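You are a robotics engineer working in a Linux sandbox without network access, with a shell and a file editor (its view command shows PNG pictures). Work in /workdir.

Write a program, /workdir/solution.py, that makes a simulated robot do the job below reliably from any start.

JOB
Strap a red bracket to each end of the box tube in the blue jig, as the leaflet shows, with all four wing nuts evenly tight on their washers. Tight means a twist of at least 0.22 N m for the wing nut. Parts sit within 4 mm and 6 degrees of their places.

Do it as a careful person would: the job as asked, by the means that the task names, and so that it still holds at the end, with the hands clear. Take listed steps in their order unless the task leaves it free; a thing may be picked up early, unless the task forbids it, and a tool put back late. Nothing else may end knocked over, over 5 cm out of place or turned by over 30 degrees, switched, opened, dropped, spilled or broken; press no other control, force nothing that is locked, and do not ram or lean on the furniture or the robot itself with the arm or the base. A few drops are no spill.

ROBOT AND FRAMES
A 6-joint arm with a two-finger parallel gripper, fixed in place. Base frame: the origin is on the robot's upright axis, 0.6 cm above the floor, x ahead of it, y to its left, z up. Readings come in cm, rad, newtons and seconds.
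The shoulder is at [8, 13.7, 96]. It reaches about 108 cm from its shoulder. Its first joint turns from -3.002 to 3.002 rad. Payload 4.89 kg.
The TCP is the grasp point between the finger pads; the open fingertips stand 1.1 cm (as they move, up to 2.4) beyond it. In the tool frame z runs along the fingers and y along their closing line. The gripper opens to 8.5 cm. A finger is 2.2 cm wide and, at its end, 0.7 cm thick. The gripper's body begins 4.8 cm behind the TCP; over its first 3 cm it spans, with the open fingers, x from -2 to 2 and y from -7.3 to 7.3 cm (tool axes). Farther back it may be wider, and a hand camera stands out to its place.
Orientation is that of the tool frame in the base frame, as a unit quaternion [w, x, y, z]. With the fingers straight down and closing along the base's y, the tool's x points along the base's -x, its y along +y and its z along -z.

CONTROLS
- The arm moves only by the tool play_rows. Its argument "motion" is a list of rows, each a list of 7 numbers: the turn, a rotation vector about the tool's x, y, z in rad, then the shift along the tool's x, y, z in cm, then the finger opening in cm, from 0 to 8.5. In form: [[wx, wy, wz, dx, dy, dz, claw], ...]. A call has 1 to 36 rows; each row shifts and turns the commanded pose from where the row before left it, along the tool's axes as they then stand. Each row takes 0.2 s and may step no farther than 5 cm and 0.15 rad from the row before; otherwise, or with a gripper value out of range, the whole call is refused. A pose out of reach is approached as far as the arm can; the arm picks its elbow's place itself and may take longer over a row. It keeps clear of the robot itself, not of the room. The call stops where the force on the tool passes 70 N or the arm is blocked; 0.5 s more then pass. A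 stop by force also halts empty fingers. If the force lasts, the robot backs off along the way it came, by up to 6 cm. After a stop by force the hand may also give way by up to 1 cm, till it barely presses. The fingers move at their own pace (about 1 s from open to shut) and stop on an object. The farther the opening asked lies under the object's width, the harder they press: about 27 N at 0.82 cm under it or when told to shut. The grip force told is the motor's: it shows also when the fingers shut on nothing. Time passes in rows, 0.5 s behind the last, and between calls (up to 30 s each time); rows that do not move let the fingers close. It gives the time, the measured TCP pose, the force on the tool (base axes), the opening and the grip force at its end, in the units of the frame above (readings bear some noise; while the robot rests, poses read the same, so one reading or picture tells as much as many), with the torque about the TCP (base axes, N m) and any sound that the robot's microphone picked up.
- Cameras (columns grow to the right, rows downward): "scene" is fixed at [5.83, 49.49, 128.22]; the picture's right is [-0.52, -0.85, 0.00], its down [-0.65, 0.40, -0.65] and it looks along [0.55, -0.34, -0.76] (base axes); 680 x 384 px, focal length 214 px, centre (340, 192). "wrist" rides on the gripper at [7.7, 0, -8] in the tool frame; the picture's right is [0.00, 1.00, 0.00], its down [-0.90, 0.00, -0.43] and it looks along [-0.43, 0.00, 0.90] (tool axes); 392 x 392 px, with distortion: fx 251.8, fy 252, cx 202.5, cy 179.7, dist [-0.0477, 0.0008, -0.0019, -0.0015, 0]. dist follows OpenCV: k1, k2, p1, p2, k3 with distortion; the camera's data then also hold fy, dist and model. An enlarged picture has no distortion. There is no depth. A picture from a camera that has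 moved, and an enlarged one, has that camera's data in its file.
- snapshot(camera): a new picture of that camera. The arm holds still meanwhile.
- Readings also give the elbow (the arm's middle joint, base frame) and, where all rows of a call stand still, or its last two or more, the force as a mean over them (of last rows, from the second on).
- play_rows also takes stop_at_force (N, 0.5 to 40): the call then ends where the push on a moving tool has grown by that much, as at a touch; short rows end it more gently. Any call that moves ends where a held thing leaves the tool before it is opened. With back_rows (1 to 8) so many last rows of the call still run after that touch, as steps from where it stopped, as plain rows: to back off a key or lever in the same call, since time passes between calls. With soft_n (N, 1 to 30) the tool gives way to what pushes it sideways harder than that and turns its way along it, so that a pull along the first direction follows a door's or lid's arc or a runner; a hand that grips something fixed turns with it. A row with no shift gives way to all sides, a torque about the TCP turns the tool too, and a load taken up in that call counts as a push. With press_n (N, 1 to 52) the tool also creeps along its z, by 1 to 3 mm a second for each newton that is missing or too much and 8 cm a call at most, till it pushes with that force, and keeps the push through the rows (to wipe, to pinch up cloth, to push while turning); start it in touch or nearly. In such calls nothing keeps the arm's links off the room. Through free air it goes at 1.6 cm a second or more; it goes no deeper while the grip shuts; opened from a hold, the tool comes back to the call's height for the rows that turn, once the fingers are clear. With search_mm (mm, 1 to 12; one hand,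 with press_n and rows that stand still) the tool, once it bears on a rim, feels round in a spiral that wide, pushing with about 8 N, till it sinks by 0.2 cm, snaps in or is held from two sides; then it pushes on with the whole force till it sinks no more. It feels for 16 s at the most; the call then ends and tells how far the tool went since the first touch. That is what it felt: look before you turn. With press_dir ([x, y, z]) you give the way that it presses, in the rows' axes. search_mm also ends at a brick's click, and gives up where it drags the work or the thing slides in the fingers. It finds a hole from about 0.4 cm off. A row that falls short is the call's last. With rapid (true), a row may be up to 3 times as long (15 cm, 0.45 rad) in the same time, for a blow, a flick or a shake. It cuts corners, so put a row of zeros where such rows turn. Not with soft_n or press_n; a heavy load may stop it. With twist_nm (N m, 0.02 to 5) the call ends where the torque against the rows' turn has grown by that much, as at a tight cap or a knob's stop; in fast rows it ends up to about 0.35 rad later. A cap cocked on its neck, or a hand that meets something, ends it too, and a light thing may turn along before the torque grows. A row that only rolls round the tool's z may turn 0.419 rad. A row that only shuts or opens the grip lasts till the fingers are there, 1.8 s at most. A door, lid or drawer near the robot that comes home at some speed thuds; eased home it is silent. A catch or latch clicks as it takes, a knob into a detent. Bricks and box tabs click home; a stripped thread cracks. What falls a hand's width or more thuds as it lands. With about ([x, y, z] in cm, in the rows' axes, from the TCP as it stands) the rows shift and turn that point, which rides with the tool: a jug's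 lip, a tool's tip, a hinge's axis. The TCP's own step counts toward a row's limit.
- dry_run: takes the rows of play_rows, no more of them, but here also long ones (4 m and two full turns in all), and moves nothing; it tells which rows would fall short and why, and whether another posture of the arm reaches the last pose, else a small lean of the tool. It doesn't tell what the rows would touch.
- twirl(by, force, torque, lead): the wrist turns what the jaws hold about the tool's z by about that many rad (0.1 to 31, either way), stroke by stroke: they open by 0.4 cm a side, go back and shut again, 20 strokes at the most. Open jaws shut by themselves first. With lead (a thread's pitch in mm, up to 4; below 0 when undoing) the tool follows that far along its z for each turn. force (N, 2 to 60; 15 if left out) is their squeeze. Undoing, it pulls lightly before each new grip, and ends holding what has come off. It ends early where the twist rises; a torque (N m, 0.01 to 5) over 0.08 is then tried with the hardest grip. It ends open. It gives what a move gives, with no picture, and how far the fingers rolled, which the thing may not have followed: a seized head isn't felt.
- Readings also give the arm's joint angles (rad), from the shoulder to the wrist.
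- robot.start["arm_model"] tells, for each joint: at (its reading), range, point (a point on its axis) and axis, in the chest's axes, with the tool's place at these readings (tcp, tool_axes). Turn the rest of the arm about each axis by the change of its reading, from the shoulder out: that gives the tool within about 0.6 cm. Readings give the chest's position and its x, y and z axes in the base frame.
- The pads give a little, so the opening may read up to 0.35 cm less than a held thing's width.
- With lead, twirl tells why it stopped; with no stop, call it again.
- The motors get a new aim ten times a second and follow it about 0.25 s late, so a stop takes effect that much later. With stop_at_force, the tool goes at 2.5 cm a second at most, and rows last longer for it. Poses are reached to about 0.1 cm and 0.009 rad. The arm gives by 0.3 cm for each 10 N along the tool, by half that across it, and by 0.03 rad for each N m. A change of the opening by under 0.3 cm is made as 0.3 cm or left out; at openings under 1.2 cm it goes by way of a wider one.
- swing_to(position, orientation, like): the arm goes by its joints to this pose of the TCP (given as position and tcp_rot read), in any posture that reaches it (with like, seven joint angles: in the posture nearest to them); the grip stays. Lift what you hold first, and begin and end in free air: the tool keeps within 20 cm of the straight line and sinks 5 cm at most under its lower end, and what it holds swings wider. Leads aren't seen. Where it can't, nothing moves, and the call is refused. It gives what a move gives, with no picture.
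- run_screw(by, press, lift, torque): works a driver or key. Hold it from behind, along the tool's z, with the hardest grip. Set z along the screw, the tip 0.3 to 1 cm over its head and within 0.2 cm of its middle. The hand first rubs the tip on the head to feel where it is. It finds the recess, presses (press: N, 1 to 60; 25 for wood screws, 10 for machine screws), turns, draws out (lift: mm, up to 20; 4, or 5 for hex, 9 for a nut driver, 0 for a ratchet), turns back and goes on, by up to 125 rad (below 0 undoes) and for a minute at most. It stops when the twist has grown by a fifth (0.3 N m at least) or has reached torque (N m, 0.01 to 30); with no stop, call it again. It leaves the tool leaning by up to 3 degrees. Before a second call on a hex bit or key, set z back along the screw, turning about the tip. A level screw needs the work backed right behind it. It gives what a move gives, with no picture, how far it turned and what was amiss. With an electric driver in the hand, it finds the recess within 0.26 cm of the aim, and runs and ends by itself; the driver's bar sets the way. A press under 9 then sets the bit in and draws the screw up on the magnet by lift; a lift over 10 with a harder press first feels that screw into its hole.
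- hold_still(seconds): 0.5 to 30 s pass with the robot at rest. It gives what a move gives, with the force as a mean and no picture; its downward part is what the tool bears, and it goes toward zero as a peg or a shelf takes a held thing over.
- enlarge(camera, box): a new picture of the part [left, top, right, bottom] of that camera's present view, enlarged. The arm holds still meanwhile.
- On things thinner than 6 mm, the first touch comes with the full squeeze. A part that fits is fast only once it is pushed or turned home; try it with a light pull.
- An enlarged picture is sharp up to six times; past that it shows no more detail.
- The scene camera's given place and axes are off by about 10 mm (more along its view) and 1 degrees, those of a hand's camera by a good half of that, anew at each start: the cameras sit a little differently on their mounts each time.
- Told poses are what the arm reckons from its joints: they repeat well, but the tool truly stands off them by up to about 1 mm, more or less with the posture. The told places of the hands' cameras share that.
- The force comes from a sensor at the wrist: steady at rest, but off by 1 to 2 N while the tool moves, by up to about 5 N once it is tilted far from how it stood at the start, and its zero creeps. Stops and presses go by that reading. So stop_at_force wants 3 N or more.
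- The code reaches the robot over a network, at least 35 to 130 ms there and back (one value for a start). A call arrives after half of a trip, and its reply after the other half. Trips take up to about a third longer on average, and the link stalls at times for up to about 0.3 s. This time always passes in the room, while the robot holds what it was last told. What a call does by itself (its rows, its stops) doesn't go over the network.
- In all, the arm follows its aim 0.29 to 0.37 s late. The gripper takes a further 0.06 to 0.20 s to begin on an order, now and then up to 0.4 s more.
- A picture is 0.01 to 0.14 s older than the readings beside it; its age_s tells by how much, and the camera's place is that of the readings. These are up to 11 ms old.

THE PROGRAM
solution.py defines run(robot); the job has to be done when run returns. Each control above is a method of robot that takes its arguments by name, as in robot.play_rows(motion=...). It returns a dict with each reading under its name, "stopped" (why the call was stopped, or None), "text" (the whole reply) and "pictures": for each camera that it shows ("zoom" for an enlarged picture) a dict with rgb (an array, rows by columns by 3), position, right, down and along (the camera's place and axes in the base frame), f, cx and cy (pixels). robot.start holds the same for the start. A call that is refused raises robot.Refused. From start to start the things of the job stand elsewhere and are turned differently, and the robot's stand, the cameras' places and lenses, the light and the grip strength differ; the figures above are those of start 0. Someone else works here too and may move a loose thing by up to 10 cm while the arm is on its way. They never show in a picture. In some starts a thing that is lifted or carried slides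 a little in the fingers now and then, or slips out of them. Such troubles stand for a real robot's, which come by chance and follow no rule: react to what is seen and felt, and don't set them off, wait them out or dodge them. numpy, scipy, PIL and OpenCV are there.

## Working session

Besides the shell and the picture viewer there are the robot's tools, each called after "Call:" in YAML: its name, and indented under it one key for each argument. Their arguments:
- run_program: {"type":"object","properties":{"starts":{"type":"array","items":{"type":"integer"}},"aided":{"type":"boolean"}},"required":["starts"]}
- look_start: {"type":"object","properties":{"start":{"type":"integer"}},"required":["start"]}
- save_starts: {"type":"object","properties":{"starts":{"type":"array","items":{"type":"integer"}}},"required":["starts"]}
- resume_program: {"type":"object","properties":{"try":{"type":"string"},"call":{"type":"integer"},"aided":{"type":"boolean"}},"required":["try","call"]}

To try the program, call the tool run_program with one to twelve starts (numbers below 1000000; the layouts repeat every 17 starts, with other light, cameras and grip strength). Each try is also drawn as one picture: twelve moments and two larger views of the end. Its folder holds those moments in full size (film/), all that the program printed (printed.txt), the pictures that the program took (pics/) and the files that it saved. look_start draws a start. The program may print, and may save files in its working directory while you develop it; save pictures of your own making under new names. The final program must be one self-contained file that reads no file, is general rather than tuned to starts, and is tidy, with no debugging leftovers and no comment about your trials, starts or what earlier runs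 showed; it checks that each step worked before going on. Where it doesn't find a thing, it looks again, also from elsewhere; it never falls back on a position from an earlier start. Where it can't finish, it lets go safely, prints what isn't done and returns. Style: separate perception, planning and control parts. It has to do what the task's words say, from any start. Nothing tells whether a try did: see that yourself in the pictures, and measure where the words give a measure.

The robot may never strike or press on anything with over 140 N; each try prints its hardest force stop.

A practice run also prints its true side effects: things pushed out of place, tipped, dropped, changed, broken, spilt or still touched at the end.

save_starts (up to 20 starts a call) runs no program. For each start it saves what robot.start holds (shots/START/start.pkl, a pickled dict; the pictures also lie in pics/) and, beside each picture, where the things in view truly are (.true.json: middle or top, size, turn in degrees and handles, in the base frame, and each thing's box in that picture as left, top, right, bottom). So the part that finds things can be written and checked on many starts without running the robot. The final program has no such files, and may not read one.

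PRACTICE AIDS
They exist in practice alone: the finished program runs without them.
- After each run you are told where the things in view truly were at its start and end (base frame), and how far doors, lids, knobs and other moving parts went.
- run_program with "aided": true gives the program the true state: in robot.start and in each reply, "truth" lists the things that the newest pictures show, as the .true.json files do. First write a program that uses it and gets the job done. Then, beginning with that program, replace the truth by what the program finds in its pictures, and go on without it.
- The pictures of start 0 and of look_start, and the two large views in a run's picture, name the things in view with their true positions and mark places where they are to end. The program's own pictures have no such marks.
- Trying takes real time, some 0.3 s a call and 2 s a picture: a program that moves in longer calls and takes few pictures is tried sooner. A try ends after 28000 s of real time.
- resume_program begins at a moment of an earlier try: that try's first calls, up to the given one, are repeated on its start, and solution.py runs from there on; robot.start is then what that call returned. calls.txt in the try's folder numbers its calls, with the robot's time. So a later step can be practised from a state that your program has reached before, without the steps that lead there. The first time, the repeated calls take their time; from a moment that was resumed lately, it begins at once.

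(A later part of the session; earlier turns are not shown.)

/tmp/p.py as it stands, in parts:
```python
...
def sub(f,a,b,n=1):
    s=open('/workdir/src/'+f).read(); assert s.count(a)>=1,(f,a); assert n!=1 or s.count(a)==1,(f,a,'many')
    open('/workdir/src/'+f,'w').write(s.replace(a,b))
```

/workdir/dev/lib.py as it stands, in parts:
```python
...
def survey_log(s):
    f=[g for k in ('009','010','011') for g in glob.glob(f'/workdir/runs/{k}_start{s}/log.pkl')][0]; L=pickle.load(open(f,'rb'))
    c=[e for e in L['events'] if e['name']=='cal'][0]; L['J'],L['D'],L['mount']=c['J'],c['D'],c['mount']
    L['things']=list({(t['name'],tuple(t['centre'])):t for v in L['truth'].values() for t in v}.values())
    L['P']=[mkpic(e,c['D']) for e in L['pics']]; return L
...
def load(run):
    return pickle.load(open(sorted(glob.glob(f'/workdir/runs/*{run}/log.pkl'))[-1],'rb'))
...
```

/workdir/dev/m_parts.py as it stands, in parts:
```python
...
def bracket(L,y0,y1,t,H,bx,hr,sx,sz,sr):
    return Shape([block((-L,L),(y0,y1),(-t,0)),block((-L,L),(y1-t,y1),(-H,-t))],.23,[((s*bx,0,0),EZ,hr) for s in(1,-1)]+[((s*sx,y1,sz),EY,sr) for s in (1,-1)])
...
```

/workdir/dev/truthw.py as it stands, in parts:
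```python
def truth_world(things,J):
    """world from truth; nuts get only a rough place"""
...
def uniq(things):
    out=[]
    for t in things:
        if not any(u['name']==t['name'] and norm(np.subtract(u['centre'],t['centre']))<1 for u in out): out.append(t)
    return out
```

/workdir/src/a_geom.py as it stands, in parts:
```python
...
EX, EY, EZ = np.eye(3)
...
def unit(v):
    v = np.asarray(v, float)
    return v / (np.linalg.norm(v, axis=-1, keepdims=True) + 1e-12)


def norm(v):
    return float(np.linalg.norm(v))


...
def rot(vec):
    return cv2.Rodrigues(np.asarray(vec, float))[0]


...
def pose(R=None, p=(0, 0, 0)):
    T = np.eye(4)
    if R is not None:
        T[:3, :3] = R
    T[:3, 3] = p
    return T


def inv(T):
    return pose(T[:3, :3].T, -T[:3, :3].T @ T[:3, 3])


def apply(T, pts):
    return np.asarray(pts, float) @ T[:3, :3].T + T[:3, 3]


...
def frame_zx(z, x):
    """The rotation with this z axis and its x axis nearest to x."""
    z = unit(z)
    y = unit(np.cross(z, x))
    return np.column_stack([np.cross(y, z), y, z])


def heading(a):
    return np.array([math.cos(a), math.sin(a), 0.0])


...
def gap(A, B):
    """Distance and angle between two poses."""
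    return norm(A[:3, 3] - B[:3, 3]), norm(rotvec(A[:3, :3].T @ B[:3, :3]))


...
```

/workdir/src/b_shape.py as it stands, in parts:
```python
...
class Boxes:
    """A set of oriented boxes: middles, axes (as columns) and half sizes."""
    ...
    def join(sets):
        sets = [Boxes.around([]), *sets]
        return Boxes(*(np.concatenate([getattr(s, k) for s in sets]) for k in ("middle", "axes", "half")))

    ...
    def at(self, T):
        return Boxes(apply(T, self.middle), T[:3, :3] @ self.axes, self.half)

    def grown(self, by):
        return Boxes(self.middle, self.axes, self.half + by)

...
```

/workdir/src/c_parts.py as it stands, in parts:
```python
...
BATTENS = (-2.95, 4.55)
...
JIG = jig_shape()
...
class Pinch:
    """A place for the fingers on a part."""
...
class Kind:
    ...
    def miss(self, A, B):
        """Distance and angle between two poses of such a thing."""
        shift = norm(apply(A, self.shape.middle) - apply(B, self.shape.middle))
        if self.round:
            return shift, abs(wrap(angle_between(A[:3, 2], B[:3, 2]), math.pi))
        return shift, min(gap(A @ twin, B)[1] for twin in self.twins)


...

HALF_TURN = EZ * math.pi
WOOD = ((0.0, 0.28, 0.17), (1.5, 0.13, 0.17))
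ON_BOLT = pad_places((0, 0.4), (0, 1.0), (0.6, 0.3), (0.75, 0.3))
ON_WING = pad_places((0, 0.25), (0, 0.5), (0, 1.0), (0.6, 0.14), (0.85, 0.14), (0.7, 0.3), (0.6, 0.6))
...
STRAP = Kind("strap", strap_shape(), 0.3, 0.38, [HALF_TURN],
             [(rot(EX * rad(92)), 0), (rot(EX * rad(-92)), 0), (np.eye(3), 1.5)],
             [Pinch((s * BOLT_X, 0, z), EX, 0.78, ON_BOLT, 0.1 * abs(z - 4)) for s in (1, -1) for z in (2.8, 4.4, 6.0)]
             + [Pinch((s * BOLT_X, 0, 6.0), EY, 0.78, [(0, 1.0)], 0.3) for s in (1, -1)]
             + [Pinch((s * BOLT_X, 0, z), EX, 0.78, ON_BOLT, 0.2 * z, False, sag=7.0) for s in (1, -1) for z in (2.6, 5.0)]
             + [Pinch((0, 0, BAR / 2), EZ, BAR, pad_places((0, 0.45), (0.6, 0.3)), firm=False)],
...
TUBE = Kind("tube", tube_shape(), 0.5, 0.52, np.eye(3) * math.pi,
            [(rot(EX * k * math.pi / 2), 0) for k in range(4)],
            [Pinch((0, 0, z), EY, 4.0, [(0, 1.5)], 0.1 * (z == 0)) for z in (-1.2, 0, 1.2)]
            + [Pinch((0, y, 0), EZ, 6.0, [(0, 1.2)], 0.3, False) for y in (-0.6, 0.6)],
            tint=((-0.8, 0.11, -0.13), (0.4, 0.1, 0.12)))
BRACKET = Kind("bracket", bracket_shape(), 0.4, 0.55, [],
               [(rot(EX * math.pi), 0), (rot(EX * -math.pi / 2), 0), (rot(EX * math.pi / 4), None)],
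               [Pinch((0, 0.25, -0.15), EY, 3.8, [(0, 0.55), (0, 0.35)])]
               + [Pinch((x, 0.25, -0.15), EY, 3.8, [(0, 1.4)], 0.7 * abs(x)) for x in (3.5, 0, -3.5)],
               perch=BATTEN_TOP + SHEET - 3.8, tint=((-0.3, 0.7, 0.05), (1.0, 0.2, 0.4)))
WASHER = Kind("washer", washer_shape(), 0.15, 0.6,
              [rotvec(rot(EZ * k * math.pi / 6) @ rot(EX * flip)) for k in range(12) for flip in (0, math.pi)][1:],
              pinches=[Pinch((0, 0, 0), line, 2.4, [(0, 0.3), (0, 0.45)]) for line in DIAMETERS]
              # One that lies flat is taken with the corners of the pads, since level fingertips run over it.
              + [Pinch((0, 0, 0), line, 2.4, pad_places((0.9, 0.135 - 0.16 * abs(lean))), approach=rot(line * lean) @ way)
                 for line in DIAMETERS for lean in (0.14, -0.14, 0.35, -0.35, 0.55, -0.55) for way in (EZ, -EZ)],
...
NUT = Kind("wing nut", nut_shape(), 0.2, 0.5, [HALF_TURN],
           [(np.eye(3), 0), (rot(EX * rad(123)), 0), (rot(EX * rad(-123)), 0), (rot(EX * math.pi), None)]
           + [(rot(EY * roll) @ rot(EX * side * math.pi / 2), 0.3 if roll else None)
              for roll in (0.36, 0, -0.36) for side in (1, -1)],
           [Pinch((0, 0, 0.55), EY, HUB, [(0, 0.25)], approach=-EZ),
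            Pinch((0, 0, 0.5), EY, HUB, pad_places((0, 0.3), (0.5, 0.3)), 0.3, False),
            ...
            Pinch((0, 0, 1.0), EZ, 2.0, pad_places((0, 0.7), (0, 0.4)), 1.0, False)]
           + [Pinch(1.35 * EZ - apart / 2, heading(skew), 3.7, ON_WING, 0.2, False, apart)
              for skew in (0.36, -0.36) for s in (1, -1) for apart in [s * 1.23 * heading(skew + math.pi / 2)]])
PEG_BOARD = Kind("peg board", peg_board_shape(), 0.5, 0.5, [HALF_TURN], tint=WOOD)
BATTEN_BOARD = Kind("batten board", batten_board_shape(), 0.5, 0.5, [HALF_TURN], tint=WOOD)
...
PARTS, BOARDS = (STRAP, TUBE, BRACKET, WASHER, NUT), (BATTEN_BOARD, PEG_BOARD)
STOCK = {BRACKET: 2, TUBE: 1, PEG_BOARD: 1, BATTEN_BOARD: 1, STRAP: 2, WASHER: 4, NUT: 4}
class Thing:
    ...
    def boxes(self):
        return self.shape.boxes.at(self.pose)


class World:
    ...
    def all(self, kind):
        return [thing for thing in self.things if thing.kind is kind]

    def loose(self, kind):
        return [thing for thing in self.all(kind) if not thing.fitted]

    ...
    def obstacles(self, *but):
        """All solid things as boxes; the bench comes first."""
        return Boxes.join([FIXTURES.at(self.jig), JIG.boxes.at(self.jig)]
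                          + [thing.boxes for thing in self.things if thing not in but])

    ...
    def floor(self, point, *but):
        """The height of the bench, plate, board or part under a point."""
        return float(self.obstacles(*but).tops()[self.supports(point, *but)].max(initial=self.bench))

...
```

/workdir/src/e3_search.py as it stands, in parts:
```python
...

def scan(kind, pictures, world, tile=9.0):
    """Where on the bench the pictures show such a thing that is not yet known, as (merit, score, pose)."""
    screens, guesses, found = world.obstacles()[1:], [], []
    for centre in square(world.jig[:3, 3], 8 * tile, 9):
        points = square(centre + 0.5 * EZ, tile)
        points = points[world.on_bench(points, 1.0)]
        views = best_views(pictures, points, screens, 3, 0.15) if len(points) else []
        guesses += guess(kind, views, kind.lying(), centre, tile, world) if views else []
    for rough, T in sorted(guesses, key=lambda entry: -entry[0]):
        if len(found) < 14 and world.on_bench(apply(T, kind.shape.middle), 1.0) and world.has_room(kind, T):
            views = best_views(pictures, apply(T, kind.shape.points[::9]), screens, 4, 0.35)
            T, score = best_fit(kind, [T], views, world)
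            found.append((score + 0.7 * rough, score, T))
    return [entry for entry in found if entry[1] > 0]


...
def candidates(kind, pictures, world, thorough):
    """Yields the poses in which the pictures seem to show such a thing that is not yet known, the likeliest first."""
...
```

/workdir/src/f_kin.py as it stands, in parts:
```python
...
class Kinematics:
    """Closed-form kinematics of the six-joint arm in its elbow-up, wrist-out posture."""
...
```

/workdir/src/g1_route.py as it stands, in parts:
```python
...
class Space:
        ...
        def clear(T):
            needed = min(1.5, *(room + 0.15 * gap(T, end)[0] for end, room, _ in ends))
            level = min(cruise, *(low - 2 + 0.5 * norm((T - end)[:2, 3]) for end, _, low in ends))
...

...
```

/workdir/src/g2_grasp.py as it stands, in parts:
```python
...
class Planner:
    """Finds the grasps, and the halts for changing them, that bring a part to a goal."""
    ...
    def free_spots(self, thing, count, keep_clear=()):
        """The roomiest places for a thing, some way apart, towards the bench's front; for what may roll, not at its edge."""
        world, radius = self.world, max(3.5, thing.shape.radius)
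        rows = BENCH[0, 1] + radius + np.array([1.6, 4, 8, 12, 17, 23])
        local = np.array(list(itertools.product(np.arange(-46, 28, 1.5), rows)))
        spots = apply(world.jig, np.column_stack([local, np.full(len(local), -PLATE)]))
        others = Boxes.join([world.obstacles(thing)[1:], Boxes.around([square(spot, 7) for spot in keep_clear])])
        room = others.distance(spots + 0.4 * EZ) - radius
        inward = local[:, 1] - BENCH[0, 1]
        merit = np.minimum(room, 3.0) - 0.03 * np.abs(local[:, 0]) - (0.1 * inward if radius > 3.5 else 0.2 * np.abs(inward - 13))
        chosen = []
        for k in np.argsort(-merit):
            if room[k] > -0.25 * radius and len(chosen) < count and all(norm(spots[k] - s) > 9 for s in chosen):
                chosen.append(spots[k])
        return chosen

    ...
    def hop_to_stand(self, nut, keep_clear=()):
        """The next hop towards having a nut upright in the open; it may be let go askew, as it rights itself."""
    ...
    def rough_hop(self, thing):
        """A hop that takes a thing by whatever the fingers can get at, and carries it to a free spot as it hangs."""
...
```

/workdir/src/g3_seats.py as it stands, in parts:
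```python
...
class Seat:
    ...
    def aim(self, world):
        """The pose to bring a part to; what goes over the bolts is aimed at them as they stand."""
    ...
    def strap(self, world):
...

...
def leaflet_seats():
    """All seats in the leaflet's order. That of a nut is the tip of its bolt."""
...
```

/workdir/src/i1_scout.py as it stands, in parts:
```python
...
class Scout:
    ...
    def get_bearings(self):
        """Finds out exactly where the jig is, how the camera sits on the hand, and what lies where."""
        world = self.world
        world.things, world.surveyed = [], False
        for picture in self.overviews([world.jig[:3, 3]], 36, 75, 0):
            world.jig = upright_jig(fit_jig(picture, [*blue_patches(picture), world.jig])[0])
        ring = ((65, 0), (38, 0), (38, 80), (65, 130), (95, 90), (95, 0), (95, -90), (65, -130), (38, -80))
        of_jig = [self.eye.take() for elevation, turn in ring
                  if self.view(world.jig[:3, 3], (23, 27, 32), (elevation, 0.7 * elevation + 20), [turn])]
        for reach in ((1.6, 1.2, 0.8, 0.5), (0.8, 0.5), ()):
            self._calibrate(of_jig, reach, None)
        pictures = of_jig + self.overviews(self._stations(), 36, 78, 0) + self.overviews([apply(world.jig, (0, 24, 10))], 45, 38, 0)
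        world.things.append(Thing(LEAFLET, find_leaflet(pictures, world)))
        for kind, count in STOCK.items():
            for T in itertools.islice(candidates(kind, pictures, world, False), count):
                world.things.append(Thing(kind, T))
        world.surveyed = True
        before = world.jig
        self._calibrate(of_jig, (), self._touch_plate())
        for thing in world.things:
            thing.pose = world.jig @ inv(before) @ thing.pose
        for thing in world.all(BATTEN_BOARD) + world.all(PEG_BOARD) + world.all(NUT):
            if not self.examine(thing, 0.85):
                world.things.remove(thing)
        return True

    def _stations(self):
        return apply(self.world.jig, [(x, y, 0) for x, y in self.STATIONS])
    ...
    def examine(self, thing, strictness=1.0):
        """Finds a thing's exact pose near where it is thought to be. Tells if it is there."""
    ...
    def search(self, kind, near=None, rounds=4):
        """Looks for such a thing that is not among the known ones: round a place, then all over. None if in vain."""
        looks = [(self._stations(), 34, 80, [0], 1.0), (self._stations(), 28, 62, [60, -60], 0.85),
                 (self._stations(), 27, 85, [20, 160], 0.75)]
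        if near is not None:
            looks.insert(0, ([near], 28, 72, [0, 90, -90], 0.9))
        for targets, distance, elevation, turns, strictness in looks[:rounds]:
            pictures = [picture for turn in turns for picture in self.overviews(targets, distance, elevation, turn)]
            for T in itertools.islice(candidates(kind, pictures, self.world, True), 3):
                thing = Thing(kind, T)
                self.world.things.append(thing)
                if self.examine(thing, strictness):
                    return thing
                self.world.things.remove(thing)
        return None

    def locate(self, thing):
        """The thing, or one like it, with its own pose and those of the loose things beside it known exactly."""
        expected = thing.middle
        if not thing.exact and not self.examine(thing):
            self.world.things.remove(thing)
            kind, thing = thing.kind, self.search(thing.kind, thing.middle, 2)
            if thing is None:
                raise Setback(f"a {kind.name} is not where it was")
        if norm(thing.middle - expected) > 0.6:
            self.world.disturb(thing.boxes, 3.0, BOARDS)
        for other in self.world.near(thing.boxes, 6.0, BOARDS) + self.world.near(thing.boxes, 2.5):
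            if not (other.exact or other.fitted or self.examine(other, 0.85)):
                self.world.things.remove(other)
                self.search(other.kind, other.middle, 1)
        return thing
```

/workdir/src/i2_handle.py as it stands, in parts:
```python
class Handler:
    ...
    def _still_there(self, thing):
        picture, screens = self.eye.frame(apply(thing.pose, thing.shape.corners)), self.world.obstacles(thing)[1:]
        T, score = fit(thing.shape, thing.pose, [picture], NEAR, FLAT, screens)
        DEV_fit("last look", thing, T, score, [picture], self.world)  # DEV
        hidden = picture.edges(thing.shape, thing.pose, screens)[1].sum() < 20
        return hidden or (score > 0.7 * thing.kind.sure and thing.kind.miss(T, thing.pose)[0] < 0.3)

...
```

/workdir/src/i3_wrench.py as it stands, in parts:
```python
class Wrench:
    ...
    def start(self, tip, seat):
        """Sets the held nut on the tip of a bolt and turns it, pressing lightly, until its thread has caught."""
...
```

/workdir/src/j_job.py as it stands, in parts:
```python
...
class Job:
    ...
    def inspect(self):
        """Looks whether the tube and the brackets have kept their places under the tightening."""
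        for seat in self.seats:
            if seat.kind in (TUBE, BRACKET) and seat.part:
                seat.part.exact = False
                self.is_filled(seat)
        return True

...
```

```bash
cd /workdir && grep -h -A8 "has been moved" runs/033_start5[38]/log.txt runs/028*/log.txt runs/032*/log.txt | grep -E "moved" | cut -c1-170; grep -h -B1 "has been moved" runs/033_start5[38]/log.txt | cut -c1-170; awk '/state 20 /,/state 26 /' runs/033_start53/log.txt | grep -E "state|gripped|touch|examine|>>|plan"| cut -c1-200
```

```text
[227|727] SETBACK the wing nut has been moved
[230|734] examine wing nut 0.67 at [ 20.86 -10.8    0.04] tilt 90.0 moved [ 0.    0.01 -0.  ] [ 0.  -0.   0.1] 
[250|797] SETBACK the wing nut has been moved
[253|804] examine wing nut 0.72 at [-19.27 -11.77  -0.11] tilt 123.0 moved [ 0.  0. -0.] [-0.  -0.   0.1] 
[170|581] SETBACK the wing nut has been moved
[173|588] examine wing nut 0.69 at [26.91 -0.02  1.24] tilt 90.0 moved [-0.21 -0.23 -0.  ] [ 14.9 -14.3   0.3] 
[174|590] last look wing nut 0.68 at [26.98 -0.04  1.24] tilt 90.0 moved [ 0.07 -0.02 -0.  ] [ 0.  -0.  -0.3] 
[48|142] SETBACK the strap has been moved
[51|150] examine strap 0.53 at [-20.56 -12.24  -0.29] tilt 92.0 moved [ 0.    0.03 -0.  ] [ 0.  -0.  -0.1] | truth-fit [0.01 0.06 0.07] tilt 92
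[52|160] in hand strap 0.54 at [-20.57 -12.25   3.71] tilt 93.1 moved [-0.02 -0.   -0.02] [-0.6  1.1 -0.7] | truth-fit [ 0.02  0.01 -0.1 ] tilt 92
[53|162] in hand strap 0.55 at [-9.26 -0.1   6.08] tilt 2.0 moved [0.07 0.01 0.07] [-0.4 -1.9  0. ] | truth-fit [-0.02 -0.08 -0.12] tilt 1
[184|552] SETBACK the wing nut has been moved
[187|559] examine strap 0.13 at [-9.21 -0.13  4.14] tilt 3.3 moved [ 0.22 -0.08  0.47] [ 0.1 -3.3  0.2] | truth-fit [-5.16  1.08 -3.14] tilt 86
[190|565] examine wing nut 0.30 at [-8.93  4.88  1.69] tilt 81.5 moved [-1.73 -0.18 -5.34] [-11.  -95.9   2.1] | truth-fit [-11.26  -1.86  -0.28] tilt 86
[153|456] SETBACK the washer has been moved
[156|463] examine washer 0.19 at [20.67  4.48  0.64] tilt 13.2 moved [ 1.13  0.45 -0.86] [-12.   -5.7  26.8] 
[162|475] examine washer 0.82 at [26.93  5.38  1.5 ] tilt 0.0 moved [-0.    0.02 -0.02] [-1.1  0.2 -3.4] 
[227|727] last look wing nut 0.52 at [ 20.67 -11.24   0.04] tilt 90.0 moved [-0.19 -0.43 -0.  ] [0. 0. 1.] 
[227|727] SETBACK the wing nut has been moved
--
[250|797] last look wing nut 0.52 at [-19.39 -12.05  -0.11] tilt 123.0 moved [-0.12 -0.28  0.  ] [0.  0.  0.6] 
[250|797] SETBACK the wing nut has been moved
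--
[170|581] last look wing nut 0.43 at [26.94 -0.03  1.24] tilt 90.0 moved [-0.18 -0.24 -0.  ] [-0.  -0.  -3.6] 
[170|581] SETBACK the wing nut has been moved
[210|681] state 20 t 1440.800 real 1186 cpu 263
[213|688] examine wing nut 0.69 at [ 26.38 -11.94   0.04] tilt 90.0 moved [ 0.17  0.21 -0.03] [-12.9  12.6   0.5] 
[213|688] plan wing nut 49 checked; [(50, 27, 3.7, 2.7)]
[214|694] touch floor True 0.022 height 0.135
[214|696] gripped 3.640 of 3.700 19.800 F [-3.   0.8  1.8] off [ 0.028 -0.017 -0.021]
[214|697]    >> play_rows stopped in row 4: the held thing left the tool; the commanded pose is now the measured one
[214|700] state 21 t 1477.600 real 1212 cpu 269
[217|707] examine wing nut 0.17 at [ 26.8  -10.11   0.67] tilt 125.7 moved [0.42 1.89 0.63] [-45.9 123.1  22.8] 
[223|719] examine wing nut 0.69 at [ 20.85 -10.81   0.04] tilt 90.0 moved [-0.15 -0.31 -0.17] [   5.2 -109.   100.8] 
[226|725] examine peg board 0.91 at [24.25  1.63 -0.2 ] tilt 0.0 moved [-0.02 -0.02 -0.  ] [ 0. -0.  0.] 
[226|725] plan wing nut 4 checked; [(60, 30, 3.7, 3.1)]
[227|728] state 22 t 1546.400 real 1273 cpu 297
[230|734] examine wing nut 0.67 at [ 20.86 -10.8    0.04] tilt 90.0 moved [ 0.    0.01 -0.  ] [ 0.  -0.   0.1] 
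[230|734] plan wing nut 44 checked; [(0, 66, 3.7, 3.5)]
[230|739] touch floor True 0.034 height 0.381
[230|741] gripped 3.640 of 3.700 19.400 F [-0.7 -0.7  0.8] off [-0.069 -0.    -0.029]
[230|744]    >> play_rows stopped in row 30: the held thing left the tool; the commanded pose is now the measured one
[230|745] state 23 t 1585.000 real 1300 cpu 302
[233|752] examine wing nut 0.33 at [-21.32  -6.9    0.38] tilt 176.9 moved [-0.83  1.79 -0.1 ] [  49.7 -150.2   30.2] 
[239|764] examine wing nut 0.43 at [-21.3   -6.85   0.4 ] tilt 178.4 moved [-0.05 -0.35  0.18] [ -75.9 -161.5   -0.3] 
[242|770] examine wing nut 0.67 at [-20.92 -13.04   0.04] tilt 90.0 moved [-0.17 -0.29 -0.17] [ 91.9   4.2 -35.5] 
[242|770] plan wing nut 49 checked; [(50, 27, 3.7, 2.7)]
[243|776] touch floor True 0.052 height 0.135
[243|778] gripped 3.640 of 3.700 20.300 F [-1.2 -0.2  2.2] off [ 0.039  0.059 -0.147]
[243|779]    >> play_rows stopped in row 3: the held thing left the tool; the commanded pose is now the measured one
[243|782] state 24 t 1675.400 real 1376 cpu 337
[246|789] examine wing nut 0.73 at [-19.25 -11.75  -0.11] tilt 123.0 moved [ 1.64  1.18 -0.15] [37.7  5.  -1.8] 
[249|795] examine wing nut 0.56 at [-19.27 -11.78  -0.11] tilt 123.0 moved [-0.02 -0.03 -0.  ] [ 0. -0. -0.] 
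[249|795] plan wing nut 2 checked; [(63, 46, 3.8, 2.6)]
[250|798] state 25 t 1711.000 real 1401 cpu 346
[253|804] examine wing nut 0.72 at [-19.27 -11.77  -0.11] tilt 123.0 moved [ 0.  0. -0.] [-0.  -0.   0.1] 
[253|804] plan wing nut 4 checked; [(63, 46, 3.8, 2.7)]
[253|809] touch floor True 0.049 height 0.151
[253|811] gripped 3.760 of 3.800 20.100 F [-0.7 -1.   1.4] off [ 0.059 -0.016  0.03 ]
[253|818] state 26 t 1756.500 real 1431 cpu 347
```

```bash
cd /workdir
cat dev/p.py dev/resume.py dev/mkstate.py dev/t_plan.py; cat src/e1_detect.py src/d_fit.py
```

```text
import re
def sub(f,a,b,n=1):
    s=open('/workdir/src/'+f).read(); assert s.count(a)>=1,(f,a); assert n!=1 or s.count(a)==1,(f,a,'many')
    open('/workdir/src/'+f,'w').write(s.replace(a,b))
def DEV_resume(robot):
    global sight_jig
    sight_jig=lambda a,e: DEVSTATE['jig']
    DEVLOG['base']=DEVSTATE['call']
    job=Job(robot,leaflet_seats()); job.scout.eye.correction=DEVSTATE['D']; W=job.world; W.surveyed=True
    job.arm.claw=DEVSTATE['claw']; job.arm.aim=DEVSTATE['aim']
    K={k.name:k for k in list(globals().values()) if isinstance(k,Kind)}
    W.things=[Thing(K[n],T) for n,T in DEVSTATE['world']]
    for t,(e,f,m) in zip(W.things,DEVSTATE['flags']): t.exact,t.fitted,t.misses=e,f,m
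    for s,k in zip(job.seats,DEVSTATE['seats']): s.part=None if k is None else W.things[k]
    def prep():
        passed=[]
        if not any(s.part for s in job.seats): job.persist(lambda: job.clear_nut(passed),16)
    job.prepare=prep
    return job
def body(robot): DEV_resume(robot).do()
def run(robot): DEV_run(body,robot)
import pickle,sys,base64,glob
L=pickle.load(open(sorted(glob.glob(f'/workdir/runs/*{sys.argv[1]}/log.pkl'))[-1],'rb'))
S=[e for e in L['events'] if e['name']=='state'][int(sys.argv[2]) if len(sys.argv)>2 else -1]
print({k:S[k] for k in ('call','tag') if k in S})
open('/workdir/dev/state.py','w').write('import base64\nDEVSTATE=pickle.loads(base64.b64decode(%r))\n'%base64.b64encode(pickle.dumps(S)))
exec(open('/workdir/dev/lib.py').read())
G={}; OUT=[]
def DEV(*a): OUT.append(str(a[-1]).replace(' ','') if a[0]=='plan' else 'ROUGH')
kinds=sys.argv[1].split(',')
for s in map(int,sys.argv[2:]):
    L=survey_log(s); J=L['J']; W=truth_world(uniq(L['things']),J); W.surveyed=True; kin=Kinematics(pickle.load(open(f'/workdir/shots/{s}/start.pkl','rb')))
    P=Planner(kin,W); P._grasps=G; t=time.time(); OUT.clear()
    W.things=[t for t in W.things if t.kind is not NUT]
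    job=Job.__new__(Job); job.world,job.planner=W,P
    for seat in leaflet_seats()[:9]:
        th=min(W.loose(seat.kind),key=lambda t:norm(t.middle-seat.aim(W)[:3,3]),default=None)
        if th is None: continue
        if seat.kind.name in kinds and job.plan(th,seat) is None: OUT.append('NOPLAN '+seat.name)
        th.pose=J@seat.place; th.fitted=True
    print(s,round(time.time()-t),' '.join(OUT))
print({k.name:len(g.poses) for k,g in G.items()})
def log_colour(rgb):
    return np.log(np.asarray(rgb, np.float32) + 12)


def square(centre, radius, count=5):
    ticks = np.linspace(-radius, radius, count)
    return centre + np.array([(x, y, 0) for x in ticks for y in ticks])


def tint_match(picture, kind, world):
    """How well each pixel has the colour of a kind of thing, from 0 to 1; the green bench is the standard."""
    if kind not in picture.tints:
        tints = log_colour(picture.rgb) @ np.array([[1 / 3, 1, 0], [1 / 3, -1, 1], [1 / 3, 0, -1]], np.float32)
        tints = cv2.GaussianBlur(tints, (0, 0), 1.0)
        pixels = np.stack(np.meshgrid(*map(np.arange, picture.size)), -1)[::6, ::6]
        bare = world.on_bench(picture.on_level(pixels, world.bench))
        bare &= ~picture.covered(Boxes.join([picture.hand, world.obstacles()[1:]]))[::6, ::6]
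        bench = tints[::6, ::6][bare | (bare.sum() < 30)]
        bench = np.median(bench[bench[:, 1] <= np.percentile(bench[:, 1], 70)], axis=0)
        mean, spread = np.array(kind.tint, np.float32)
        picture.tints[kind] = (255 * np.exp(-(((tints - bench - mean) / spread) ** 2).sum(2) / 2)).astype(np.uint8)
    return picture.tints[kind].astype(np.float32) / 255


def level_field(picture, spots, kind, world, but):
    """On a level grid, a picture's edge directions (doubled angles) and the kind's colour; and where it sees.

    The edges of known things are damped. spots is a grid twice as fine as the result.
    """
    uv = picture.project(spots)
    tensor = picture.slopes(0.4 * kind.cell * picture.pixels_per_cm(spots.mean((0, 1))))
    solid = world.obstacles(*but)
    open_view = 1 - picture.covered(Boxes.join([picture.hand, solid[solid.tops() > spots[0, 0, 2] + 1]])).astype(np.float32)
    seen = sample(open_view, uv) * picture.holds(uv)
    picture.trace(open_view, world.drawn(*but), 0.2, 3)
    power = tensor[..., 0] + tensor[..., 2]
    distinct = sample(open_view * power / (power + FAINT_EDGE ** 2), uv) * seen
    xx, xy, yy = np.moveaxis(sample(tensor, uv), -1, 0)
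    along_y, along_x = np.gradient(uv, axis=(0, 1))
    du, dv = np.moveaxis(along_x + 1j * along_y, -1, 0)
    doubled = xx * du * du + 2 * xy * du * dv + yy * dv * dv
    doubled *= distinct / (xx * abs(du) ** 2 + 2 * xy * (du * dv.conj()).real + yy * abs(dv) ** 2 + 1e-12)
    tint = seen * (sample(tint_match(picture, kind, world), uv) - 0.4 if kind.tint else 0)
    field = cv2.GaussianBlur(np.stack([doubled.real, doubled.imag, tint, seen], -1).astype(np.float32), (0, 0), 0.8)
    field = cv2.resize(field, None, fx=0.5, fy=0.5, interpolation=cv2.INTER_AREA)
    return field[..., :3].copy(), field[..., 3].copy()


def level_template(kind, T, eye, z, half):
    """How a thing's edges and silhouette fall on such a grid around its middle, seen from the eye; and their weights."""
    shape, size = kind.shape, 2 * half + 1

    def cells(points):
        rays = apply(T, points) - eye
        return ((eye + rays * (z - eye[2]) / rays[..., 2:]) - apply(T, shape.middle))[..., :2] / kind.cell + half

    index, weight = shape.edges_seen(apply(inv(T), eye))
    spots = cells(shape.points[index])
    tx, ty = unit(cells(shape.points[index] + 0.01 * shape.tangents[index]) - spots).T
    col, row = np.clip(spots.round().astype(int), 0, size - 1).T
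    template = np.zeros((size, size, 4), np.float32)
    marks = np.column_stack([ty * ty - tx * tx, -2 * tx * ty, np.zeros_like(tx), np.ones_like(tx)])
    np.add.at(template, (row, col), marks * weight[:, None] / max(weight.sum(), 1))
    if kind.tint:
        body = np.zeros((size, size), np.float32)
        for piece in shape.pieces:
            cv2.fillConvexPoly(body, cv2.convexHull((16 * cells(piece)).astype(np.int32)), 1.0, shift=4)
        ring = cv2.dilate(body, np.ones((5, 5))) - body
        template[..., 2] = body / max(body.sum(), 1) - ring / max(ring.sum(), 1)
    return template[..., :3].copy(), template[..., 3].copy()


def sweep(pictures, kind, rotations, centre, radius, world, but=(), most=4):
    """Tries a kind of thing in these rotations all over a level square; gives the best (score, pose) pairs."""
    shape, cell, floor = kind.shape, kind.cell, centre[2]
    poses = [shape.resting(R, centre, floor) for R in rotations]
    z = float(np.median([apply(T, shape.middle)[2] for T in poses]))
    half, wide = int(1.3 * shape.radius / cell), math.ceil(radius / cell)
    ticks = (np.arange(4 * (half + wide) + 2) - 0.5) * cell / 2 - (half + wide) * cell
    X, Y = np.meshgrid(centre[0] + ticks, centre[1] + ticks)
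    match, seen = np.zeros((2, len(poses), 2 * wide + 1, 2 * wide + 1), np.float32)
    fields = [level_field(picture, np.stack([X, Y, np.full_like(X, z)], -1), kind, world, but) for picture in pictures]
    signs = [field[..., 2] > 0.2 if kind.tint else np.hypot(field[..., 0], field[..., 1]) > 0.3 for field, _ in fields]
    if max((sign[half // 2:-half // 2, half // 2:-half // 2].sum() for sign in signs), default=0) < half:
        return []
    for picture, (field, view) in zip(pictures, fields):
        for k, T in enumerate(poses):
            template, weights = level_template(kind, T, picture.eye, z, half)
            match[k] += cv2.matchTemplate(field, template, cv2.TM_CCORR)
            seen[k] += cv2.matchTemplate(view, weights, cv2.TM_CCORR)
    scores, found = match / (np.maximum(seen, 0.7) + 0.2), []
    for _ in range(most):
        k, row, col = np.unravel_index(scores.argmax(), scores.shape)
        found.append((float(scores[k, row, col]), shifted(poses[k], np.array([col - wide, row - wide, 0]) * cell)))
        alike = np.einsum("aij,bij->ab", rotations, (poses[k] @ kind.twins)[:, :3, :3]).max(1) > 2.85
        scores[alike | (wide > 20), max(0, row - 4):row + 5, max(0, col - 4):col + 5] = -1
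    return found


# ======================================================================
# Perception: pictures, and fitting the shapes to their edges
# ======================================================================

class Picture:
    """An undistorted picture with its camera's pose. hand holds the boxes of the fingers that block its view."""

    COLOUR = np.array([[1 / 3, 1 / 3, 1 / 3], [2, -2, 0], [0.7, 0.7, -1.4]], np.float32)

    def __init__(self, shot, correction=np.eye(4)):
        self.rgb = np.asarray(shot["rgb"], np.uint8)
        self.told = pose(frame_zx(shot["along"], shot["right"]), shot["position"])
        self.f, self.centre = shot["f"], np.array([shot["cx"], shot["cy"]]) - 0.5
        self.size = np.array(self.rgb.shape[1::-1])
        self.camera = self.told @ correction
        self.tool, self.hand = None, Boxes.around([])
        self._slopes, self.tints = {}, {}

    @property
    def eye(self):
        return self.camera[:3, 3]

    def project(self, points):
        local = (points - self.eye) @ self.camera[:3, :3]
        return local[..., :2] / np.maximum(local[..., 2:], 0.1) * self.f + self.centre

    def rays(self, uv):
        flat = (np.asarray(uv, float) - self.centre) / self.f
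        return np.concatenate([flat, np.ones_like(flat[..., :1])], -1) @ self.camera[:3, :3].T

    def on_level(self, uv, z):
        way = self.rays(uv)
        return self.eye + way * (z - self.eye[2]) / np.minimum(way[..., 2:], -1e-3)

    def holds(self, uv, border=3):
        return ((uv > border) & (uv < self.size - 1 - border)).all(-1)

    def pixels_per_cm(self, point):
        return self.f / max(1.0, (point - self.eye) @ self.camera[:3, 2])

    def covered(self, boxes):
        """A mask of the pixels that these boxes cover."""
        mask = np.zeros(self.rgb.shape[:2], np.uint8)
        for middle, axes, half in zip(boxes.middle, boxes.axes, boxes.half):
            corners = middle + block(*zip(-half, half)) @ axes.T
            depth = (corners - self.eye) @ self.camera[:3, 2] - 1.5
            cuts = [corners[i] + (corners[j] - corners[i]) * depth[i] / (depth[i] - depth[j])
                    for i in np.nonzero(depth > 0)[0] for j in np.nonzero(depth <= 0)[0]]
            if depth.max() > 0:
                uv = self.project(np.array([*corners[depth > 0], *cuts]))
                cv2.fillConvexPoly(mask, cv2.convexHull(uv.round().astype(np.int32)), 1)
        return mask > 0

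    def slopes(self, blur):
        """The structure tensor (xx, xy, yy) of the colour's slope, relative to the local brightness."""
        blur = 0.8 * 1.5 ** max(0, round(math.log(blur / 0.8, 1.5)))
        if blur not in self._slopes:
            image = cv2.GaussianBlur(self.rgb.astype(np.float32) @ self.COLOUR.T, (0, 0), blur)
            image[..., 1:] /= image[..., :1] + 25
            gain = np.full_like(image, (blur + 0.5) / 8)
            gain[..., 0] /= cv2.blur(image[..., 0], (int(6 * blur) * 2 + 1,) * 2) + 20
            gx, gy = (cv2.Sobel(image, cv2.CV_32F, *d) * gain for d in ((1, 0), (0, 1)))
            self._slopes[blur] = np.stack([(gx * gx).sum(2), (gx * gy).sum(2), (gy * gy).sum(2)], -1)
        return self._slopes[blur]

    def edges(self, shape, T, screens=None):
        """The shape's edge points that show here: indices, weights, pixels and outward normals in the picture."""
        index, weight = shape.edges_seen(apply(inv(T), self.eye))
        points = apply(T, shape.points[index])
        uv = self.project(points)
        along = unit(self.project(points + 0.01 * shape.tangents[index] @ T[:3, :3].T) - uv)
        normal = along[:, ::-1] * (1, -1)
        outward = self.project(points + 0.01 * (shape.side1 + shape.side2)[index] @ T[:3, :3].T) - uv
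        normal[(normal * outward).sum(1) < 0] *= -1
        keep = self.holds(uv)
        for boxes in (self.hand, screens):
            if boxes is not None and keep.any():
                reach = np.linalg.norm(points[keep] - self.eye, axis=1)
                keep[keep] = boxes.entry(self.eye, points[keep]) > 1 - 0.15 / reach
        return index[keep], weight[keep], uv[keep], normal[keep]

    def trace(self, canvas, drawn, value, width):
        """Draws the edges of some (shape, pose) pairs on an image of this picture's size."""
        for shape, T in drawn:
            _, _, marks, normals = self.edges(shape, T)
            half = 0.7 * shape.step * min(self.pixels_per_cm(T[:3, 3]), self.f / 12) * normals[:, ::-1] * (1, -1)
            cv2.polylines(canvas, np.stack([marks - half, marks + half], 1).round().astype(np.int32), False, value, width)


def sample(image, uv):
    """An image's values at an array of pixels."""
    flat = np.reshape(uv, (-1, 2)).astype(np.float32)
    grid = np.concatenate([flat, np.zeros((1024 - len(flat) % 1024, 2), np.float32)]).reshape(-1, 1024, 2)
    values = cv2.remap(image, grid, None, cv2.INTER_LINEAR, borderMode=cv2.BORDER_REPLICATE)
    return values.reshape(-1, *image.shape[2:])[:len(flat)].reshape(*np.shape(uv)[:-1], *image.shape[2:])


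FAINT_EDGE = 0.04


def find_edges(picture, uv, normal, reach, outline=False):
    """Along each normal, the offset (pixels) of the likeliest edge within reach, and how distinct it is.

    On an outline the outermost edge is preferred, since shiny things have streaks inside.
    """
    steps = np.linspace(-1.3, 1.3, 27) * reach
    tensor = sample(picture.slopes(reach / 6), uv[:, None] + steps[:, None] * normal[:, None])
    nx, ny = normal[:, :1], normal[:, 1:]
    across = np.maximum(tensor[..., 0] * nx * nx + 2 * tensor[..., 1] * nx * ny + tensor[..., 2] * ny * ny, 0)
    aligned = (across / (tensor[..., 0] + tensor[..., 2] + 1e-9))[:, 1:-1] ** 2
    slope = np.sqrt(across)
    before, here, after = slope[:, :-2], slope[:, 1:-1], slope[:, 2:]
    distinct = aligned * here ** 2 / (here ** 2 + FAINT_EDGE ** 2) * ((here >= before) & (here > after))
    beyond = np.maximum.accumulate(np.pad(distinct, ((0, 0), (0, 1)))[:, :0:-1], axis=1)[:, ::-1]
    merit = distinct * here ** 0.2 * (1 - 0.6 * np.reshape(outline, (-1, 1)) * beyond ** 2)
    best = np.argmax(merit * np.exp(-(steps[1:-1] / reach) ** 2), axis=1)
    pick = np.arange(len(uv)), best
    fine = 0.5 * (after[pick] - before[pick]) / np.maximum(2 * here[pick] - before[pick] - after[pick], 1e-9)
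    return steps[1:-1][best] + np.clip(fine, -0.5, 0.5) * (steps[1] - steps[0]), distinct[pick]


def edge_gradient(picture, points, normal):
    """Pixels along each normal for a centimetre that its point moves along each base axis."""
    local = (points - picture.eye) @ picture.camera[:3, :3]
    slope = np.column_stack([normal, -(normal * local[:, :2]).sum(1) / local[:, 2]])
    return slope * (picture.f / local[:, 2:]) @ picture.camera[:3, :3].T


FREE = (1, 1, 1, 3, 3, 3)
LEVEL = (1e-4, 1e-4, 1, 3, 3, 3)
FLAT = (1e-4, 1e-4, 1, 3, 3, 1e-3)


NEAR = (0.3, 0.25, 0.2, 0.12, 0.08, 0.06)


def fit(shape, T, pictures, reach=NEAR, slack=FREE, screens=None, about=None):
    """Draws a pose onto the edges in some pictures. Gives the pose and the share of its edges that are there.

    reach lists how far (cm) edges are sought, round by round. slack tells how far the pose may
    turn about and shift along the base's axes, or those of the frame named about.
    Each picture may slide a little, as the arm's poses are not exact.
    """
    size = 6 + 2 * len(pictures)
    state = np.zeros(size)
    stiffness = np.concatenate([slack, np.full(size - 6, 0.03 if len(pictures) > 1 else 1e-4)]) ** -2.0
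    axes, pivot = (np.eye(3), shape.middle) if about is None else (about[:3, :3], apply(inv(T), about[:3, 3]))
    score = 0.0
    for radius in reach if pictures else ():
        middle = apply(T, pivot)
        rows, misses, weights, distincts = [], [], [], []
        for k, picture in enumerate(pictures):
            index, weight, uv, normal = picture.edges(shape, T, screens)
            scale = picture.pixels_per_cm(middle)
            pixels = max(2.0, radius * scale)
            outline = shape.is_outline(apply(inv(T), picture.eye), index)
            miss, distinct = find_edges(picture, uv + scale * state[6 + 2 * k:8 + 2 * k], normal, pixels, outline)
            points = apply(T, shape.points[index])
            slope = edge_gradient(picture, points, normal)
            row = np.zeros((len(index), size))
            row[:, :3], row[:, 3:6] = np.cross(points - middle, slope) @ axes, slope @ axes
            row[:, 6 + 2 * k:8 + 2 * k] = scale * normal
            rows.append(row / pixels)
            misses.append(miss / pixels)
            weights.append(weight)
            distincts.append(distinct)
        J, miss, weight, distinct = map(np.concatenate, (rows, misses, weights, distincts))
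        if weight.sum() < 6:
            return T, 0.0
        step = np.zeros(size)
        for width in (1.0, 0.6, 0.4, 0.3):
            w = 2 * weight * distinct / (1 + ((miss - J @ step) / width) ** 2) ** 2
            step = np.linalg.solve(J.T @ (J * w[:, None]) + np.diag(stiffness), J.T @ (w * miss) - stiffness * state)
        state += step
        T = shifted(turned(T, axes @ step[:3], middle), axes @ step[3:6])
        score = float(weight @ (distinct * np.exp(-((miss - J @ step) / 0.7) ** 2)) / weight.sum())
    return T, score
```

```bash
cd /workdir && cat > /tmp/e.py <<'E'
exec(open('/workdir/dev/p.py').read())
# (a) boards under what they hold
sub('e3_search.py','''def scan(kind, pictures, world, tile=9.0):
    """Where on the bench the pictures show such a thing that is not yet known, as (merit, score, pose)."""
    screens, guesses, found = world.obstacles()[1:], [], []
''','''def boards_under(brackets, bench):
    """Rough (score, pose) pairs for the batten board, which the brackets on it all but hide."""
    poses = [bracket.pose @ inv(pose(rot(EZ * math.pi / 2), (x, 0, 0))) for bracket in brackets for x in BATTENS]
    poses = [pose(frame_zx(EZ, T[:3, 0]), (*T[:2, 3], bench)) for T in poses if T[2, 2] > 0.9]
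    return [(0.5 * sum(gap(T, other)[0] < 1 for other in poses), T) for T in poses]


def scan(kind, pictures, world, tile=9.0):
    """Where on the bench the pictures show such a thing that is not yet known, as (merit, score, pose)."""
    screens, found = world.obstacles()[1:], []
    guesses = boards_under(world.loose(BRACKET), world.bench) if kind is BATTEN_BOARD else []
''')
sub('i1_scout.py','''        for thing in world.all(BATTEN_BOARD) + world.all(PEG_BOARD) + world.all(NUT):
            if not self.examine(thing, 0.85):
                world.things.remove(thing)
        return True
''','''        for kind, count in STOCK.items():
            self._take_stock(kind, count, pictures)
        return True

    def _take_stock(self, kind, count, pictures):
        """Looks closely at what seemed to be such things, and for those that are missing."""
        world = self.world
        doubtful = [thing for thing in world.all(kind) if not self.examine(thing, 0.9)]
        world.things = [thing for thing in world.things if thing not in doubtful]
        near = [board.middle for board in world.all(PEG_BOARD) if kind is WASHER] + [None]
        while len(world.all(kind)) < count:
            if not (self._pick_out(kind, pictures, 0.9) or self.search(kind, near[0], 2)):
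                return world.things.extend(doubtful if kind in BOARDS else [])
''')
sub('i1_scout.py','''            for T in itertools.islice(candidates(kind, pictures, self.world, True), 3):
                thing = Thing(kind, T)
                self.world.things.append(thing)
                if self.examine(thing, strictness):
                    return thing
                self.world.things.remove(thing)
        return None
''','''            thing = self._pick_out(kind, pictures, strictness)
            if thing:
                return thing
        return None

    def _pick_out(self, kind, pictures, strictness):
        """A further thing of this kind that the pictures hint at and a close look bears out, or None."""
        for T in itertools.islice(candidates(kind, pictures, self.world, True), 3):
            thing = Thing(kind, T)
            self.world.things.append(thing)
            if self.examine(thing, strictness):
                return thing
            self.world.things.remove(thing)
        return None
''')
sub('i1_scout.py','''                self.world.things.remove(other)
                self.search(other.kind, other.middle, 1)
''','''                self.world.things.remove(other)
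                if not self.search(other.kind, other.middle, 1) and other.kind in BOARDS:
                    self.world.things.append(other)
''')
# (b)
sub('j_job.py','''        """Looks whether the tube and the brackets have kept their places under the tightening."""
        for seat in self.seats:
            if seat.kind in (TUBE, BRACKET) and seat.part:''','''        """Looks whether the brackets, and with them all that they clamp, have kept their places under the tightening."""
        for seat in self.seats:
            if seat.kind is BRACKET and seat.part:''')
# (c)
sub('i2_handle.py','''        return hidden or (score > 0.7 * thing.kind.sure and thing.kind.miss(T, thing.pose)[0] < 0.3)''',
'''        across = norm(np.cross(apply(T, thing.shape.middle) - thing.middle, unit(thing.middle - picture.eye)))
        return hidden or (score > 0.7 * thing.kind.sure and across < 0.26)''')
# (d)
sub('c_parts.py','''           + [Pinch(1.35 * EZ - apart / 2, heading(skew), 3.7, ON_WING, 0.2, False, apart)
              for skew in (0.36, -0.36) for s in (1, -1) for apart in [s * 1.23 * heading(skew + math.pi / 2)]])''',
'''           + skew_pinches(0.26, 3.76, 0.76, 0.2) + skew_pinches(0.36, 3.7, 1.23, 2.4))''')
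sub('c_parts.py','''

HALF_TURN = EZ''','''

def skew_pinches(skew, width, stagger, cost):
    """Pinches across the tips of a nut's wings but askew, for when one tip is on the floor."""
    return [Pinch(1.35 * EZ - apart / 2, heading(turn), width, ON_WING, cost, False, apart)
            for turn in (skew, -skew) for apart in np.outer((stagger, -stagger), heading(turn + math.pi / 2))]


HALF_TURN = EZ''')
# (e)
sub('g2_grasp.py','''        merit = np.minimum(room, 3.0) - 0.03 * np.abs(local[:, 0]) - (0.1 * inward if radius > 3.5 else 0.2 * np.abs(inward - 13))
''','''        detour = np.linalg.norm(spots - thing.middle, axis=1) + np.abs(local[:, 0])
        merit = np.minimum(room, 3.0) - 0.03 * detour - 0.1 * (inward if radius > 3.5 else np.abs(inward - 13))
''')
E
python /tmp/e.py && cat > dev/t_nuts.py <<'E'
exec(open('/workdir/dev/lib.py').read())
G={}; OUT=[]
def DEV(*a): OUT.append(str(a[-1]).replace(' ','') if a[0]=='plan' else 'ROUGH')
for s in map(int,sys.argv[1:]):
    L=survey_log(s); J=L['J']; W=truth_world(uniq(L['things']),J); W.surveyed=True; kin=Kinematics(pickle.load(open(f'/workdir/shots/{s}/start.pkl','rb')))
    P=Planner(kin,W); P._grasps=G; t=time.time(); OUT.clear()
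    zone = Boxes.join([JIG.boxes.at(W.jig).grown(2.5), *(strap.boxes for strap in W.loose(STRAP))])
    def go(n):
        hop=P.hop_to_stand(n) or P.rough_hop(n)
        OUT.append(f"{apply(inv(J),n.middle)[:2].round().astype(int).tolist()}>{apply(inv(J),hop.target[:3,3])[:2].round().astype(int).tolist() if hop else None};".replace(' ',''))
        if hop: n.pose=hop.target
    early=W.near(zone,2.5,[NUT])
    for n in early: go(n)
    OUT.append('|')
    for seat in leaflet_seats()[:9]:
        th=min(W.loose(seat.kind),key=lambda t:norm(t.middle-seat.aim(W)[:3,3]),default=None)
        if th is None: continue
        th.pose=J@seat.place; th.fitted=True
    for n in sorted(W.all(NUT),key=lambda n:n not in early):
        if n.pose[2,2]<0.8: go(n)
        W.things.remove(n)
    print(s,round(time.time()-t),' '.join(OUT))
E
(python dev/t_nuts.py 0 1 2 3 4 5 6 7 8 > /tmp/a.txt 2>&1 & python dev/t_nuts.py 9 10 11 12 13 14 15 16 > /tmp/b.txt 2>&1; wait); cat /tmp/a.txt /tmp/b.txt; cat dev/truthw.py
```

```text
0 4 [(10,10,3.8,1.5)] [8,13]>[0,-15]; ROUGH [12,15]>[-9,-16]; [(0,0,3.8,0.9)] [13,8]>[9,-15]; [(30,46,3.8,3.2)] [15,-8]>[-18,-15]; | [(3,3,3.8,0.5),(63,46,3.8,2.6)] [-8,-15]>[-1,-14];
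1 9 [(10,10,3.8,0.6)] [9,8]>[0,-15]; [(30,46,3.8,1.6)] [14,-7]>[-9,-15]; | [(30,46,3.8,1.5)] [11,-14]>[0,-15]; [(30,3,3.8,0.7),(53,44,3.8,3.0)] [31,13]>[0,-14];
2 8 [(40,36,3.8,1.4)] [10,-11]>[0,-15]; | [(10,66,3.8,1.9)] [16,-16]>[0,-15]; ROUGH [29,17]>[1,-16]; [(40,36,3.8,1.4)] [27,-12]>[0,-15];
3 17 [(40,36,3.8,1.4)] [5,-13]>[0,-15]; [(3,3,3.8,2.2),(63,46,3.8,2.6)] [8,1]>[17,-12]; [(10,11,2.0,1.7),(6,65,3.76,3.3)] [5,15]>[8,-14]; | [(63,46,3.8,2.6)] [17,-12]>[17,-13]; [(6,65,3.76,3.3)] [8,-15]>[0,-15]; [(0,64,3.8,2.4)] [30,-12]>[17,-13];
4 3 [(40,36,3.8,1.4)] [18,-1]>[0,-15]; | [(10,66,3.8,1.9)] [11,-16]>[0,-15]; ROUGH [30,11]>[0,-15]; ROUGH [25,17]>[0,-15];
5 7 ROUGH [11,-9]>[2,-15]; ROUGH [16,11]>[10,-16]; [(30,46,3.8,2.5)] [10,12]>[-7,-15]; | [(40,36,3.8,1.4)] [0,-15]>[0,-15]; [(20,56,3.8,1.8)] [9,-15]>[11,-13]; [(40,36,3.8,1.4)] [19,-16]>[0,-15];
6 28 [(30,9,2.0,3.1),(6,65,3.76,3.3)] [10,12]>[0,-14]; [(40,36,3.8,1.4)] [4,15]>[-21,-8]; [(20,56,3.8,2.4)] [14,8]>[10,-15]; ROUGH [-5,0]>[-8,-15]; | [(6,65,3.76,3.3)] [0,-15]>[-28,-8]; [(7,7,3.8,0.5),(53,44,3.8,3.0)] [-8,-15]>[-2,-15];
7 9 | [(0,64,3.8,2.6)] [27,0]>[1,-15]; [(40,36,3.8,1.4)] [21,-13]>[0,-15]; [(40,36,3.8,1.4)] [25,-11]>[0,-15]; ROUGH [27,14]>[-1,-15];
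8 7 [(53,44,3.8,2.9)] [10,-10]>[0,-15]; ROUGH [12,-3]>[9,-14]; | [(63,46,3.8,2.6)] [8,-15]>[0,-15]; [(20,56,3.8,1.7)] [22,15]>[0,-15];
9 9 ROUGH [6,6]>[0,-15]; | [(19,64,3.8,2.7)] [0,-15]>[0,-15]; [(20,56,3.8,1.5)] [23,-1]>[0,-15]; [(10,66,3.8,1.9)] [11,-14]>[0,-15]; [(40,36,3.8,1.4)] [31,-4]>[0,-15];
10 23 [(10,10,3.76,1.0)] [6,8]>[0,-15]; [(10,11,2.0,2.5),(6,65,3.76,3.3)] [12,16]>[9,-14]; | [(6,65,3.76,3.3)] [9,-15]>[0,-15]; [(0,21,2.0,2.1),(6,65,3.76,3.3)] [30,-3]>[0,-14]; [(30,46,3.8,2.3)] [29,13]>[0,-15];
11 8 [(10,10,3.76,0.8)] [7,8]>[0,-15]; [(43,54,3.8,3.5)] [12,-6]>[10,-15]; [(10,66,3.8,2.2)] [6,14]>[-8,-15]; | ROUGH [19,-13]>[1,-14];
12 18 [(43,54,3.8,3.0)] [1,1]>[0,-15]; ROUGH [14,-4]>[9,-15]; [(10,11,2.0,2.6),(6,65,3.76,3.3)] [15,3]>[18,-14]; | [(45,44,3.8,2.8)] [9,-15]>[0,-15]; [(6,65,3.76,3.3)] [18,-15]>[0,-15]; [(20,56,3.8,1.5)] [24,-1]>[0,-15];
13 23 [(20,44,3.8,1.8)] [8,15]>[0,-15]; [(9,7,3.8,1.5),(53,44,3.8,3.0)] [13,-5]>[7,-14]; | [(53,44,3.8,2.7)] [8,-15]>[0,-15]; [(20,56,3.8,1.8)] [21,18]>[0,-15];
14 18 [(0,64,3.8,2.8)] [-1,14]>[0,-15]; [(29,3,3.8,2.1),(63,46,3.8,2.6)] [8,9]>[9,-14]; [(10,11,2.0,1.9),(6,65,3.76,3.3)] [15,-7]>[-8,-14]; | [(63,46,3.8,2.6)] [9,-15]>[0,-15]; [(6,65,3.76,3.3)] [-8,-15]>[-1,-15]; [(20,56,3.8,1.5)] [29,-6]>[0,-15];
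15 5 [(40,36,3.8,1.4)] [7,-12]>[0,-15]; | ROUGH [24,-13]>[1,-16]; [(10,66,3.8,2.0)] [21,15]>[-10,-15]; [(60,30,3.8,2.0)] [17,-15]>[0,-15];
16 15 [(0,21,2.0,2.2),(6,65,3.76,3.3)] [9,-9]>[-1,-14]; | [(6,65,3.76,3.3)] [-1,-15]>[-1,-15]; [(10,66,3.8,2.2)] [16,13]>[-1,-15]; [(10,66,3.8,1.9)] [9,-15]>[0,-15]; [(0,64,3.8,3.1)] [30,3]>[0,-15];
def truth_world(things,J):
    """world from truth; nuts get only a rough place"""
    W=World(J); z=W.bench
    for t in things:
        c=np.array(t['centre']); R=rot(EZ*rad(t['yaw'])); n=t['name']
        if n=='box tube': W.things.append(Thing(TUBE,pose(R,[*c[:2],z+3])))
        if n=='peg board': W.things.append(Thing(PEG_BOARD,pose(R,[*c[:2],z])))
        if n=='batten board': W.things.append(Thing(BATTEN_BOARD,pose(R,[*c[:2],z])))
        if n=='leaflet': W.things.append(Thing(LEAFLET,pose(R,[*c[:2],z])@pose(None,(0,-6.05,0))))
        if n=='large washer': W.things.append(Thing(WASHER,pose(J[:3,:3],[*c[:2],z+2.3])))
        if n=='red angle bracket': W.things.append(Thing(BRACKET,BRACKET.shape.resting(rot(HALF_TURN)@R,c,z+1.9)))
        if n=='black bolt strap': W.things.append(Thing(STRAP,STRAP.shape.resting(R@rot(EX*rad(-92)),c,z)))
    for t in things:
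        c=np.array(t['centre'])
        if t['name']=='wing nut': W.things.append(Thing(NUT,NUT.shape.resting(rot(EZ*rad(t['yaw']))@rot(EX*rad(t['tilt'])),c,W.floor(c+.2*EZ))))
    return W
def uniq(things):
    out=[]
    for t in things:
        if not any(u['name']==t['name'] and norm(np.subtract(u['centre'],t['centre']))<1 for u in out): out.append(t)
    return out
```

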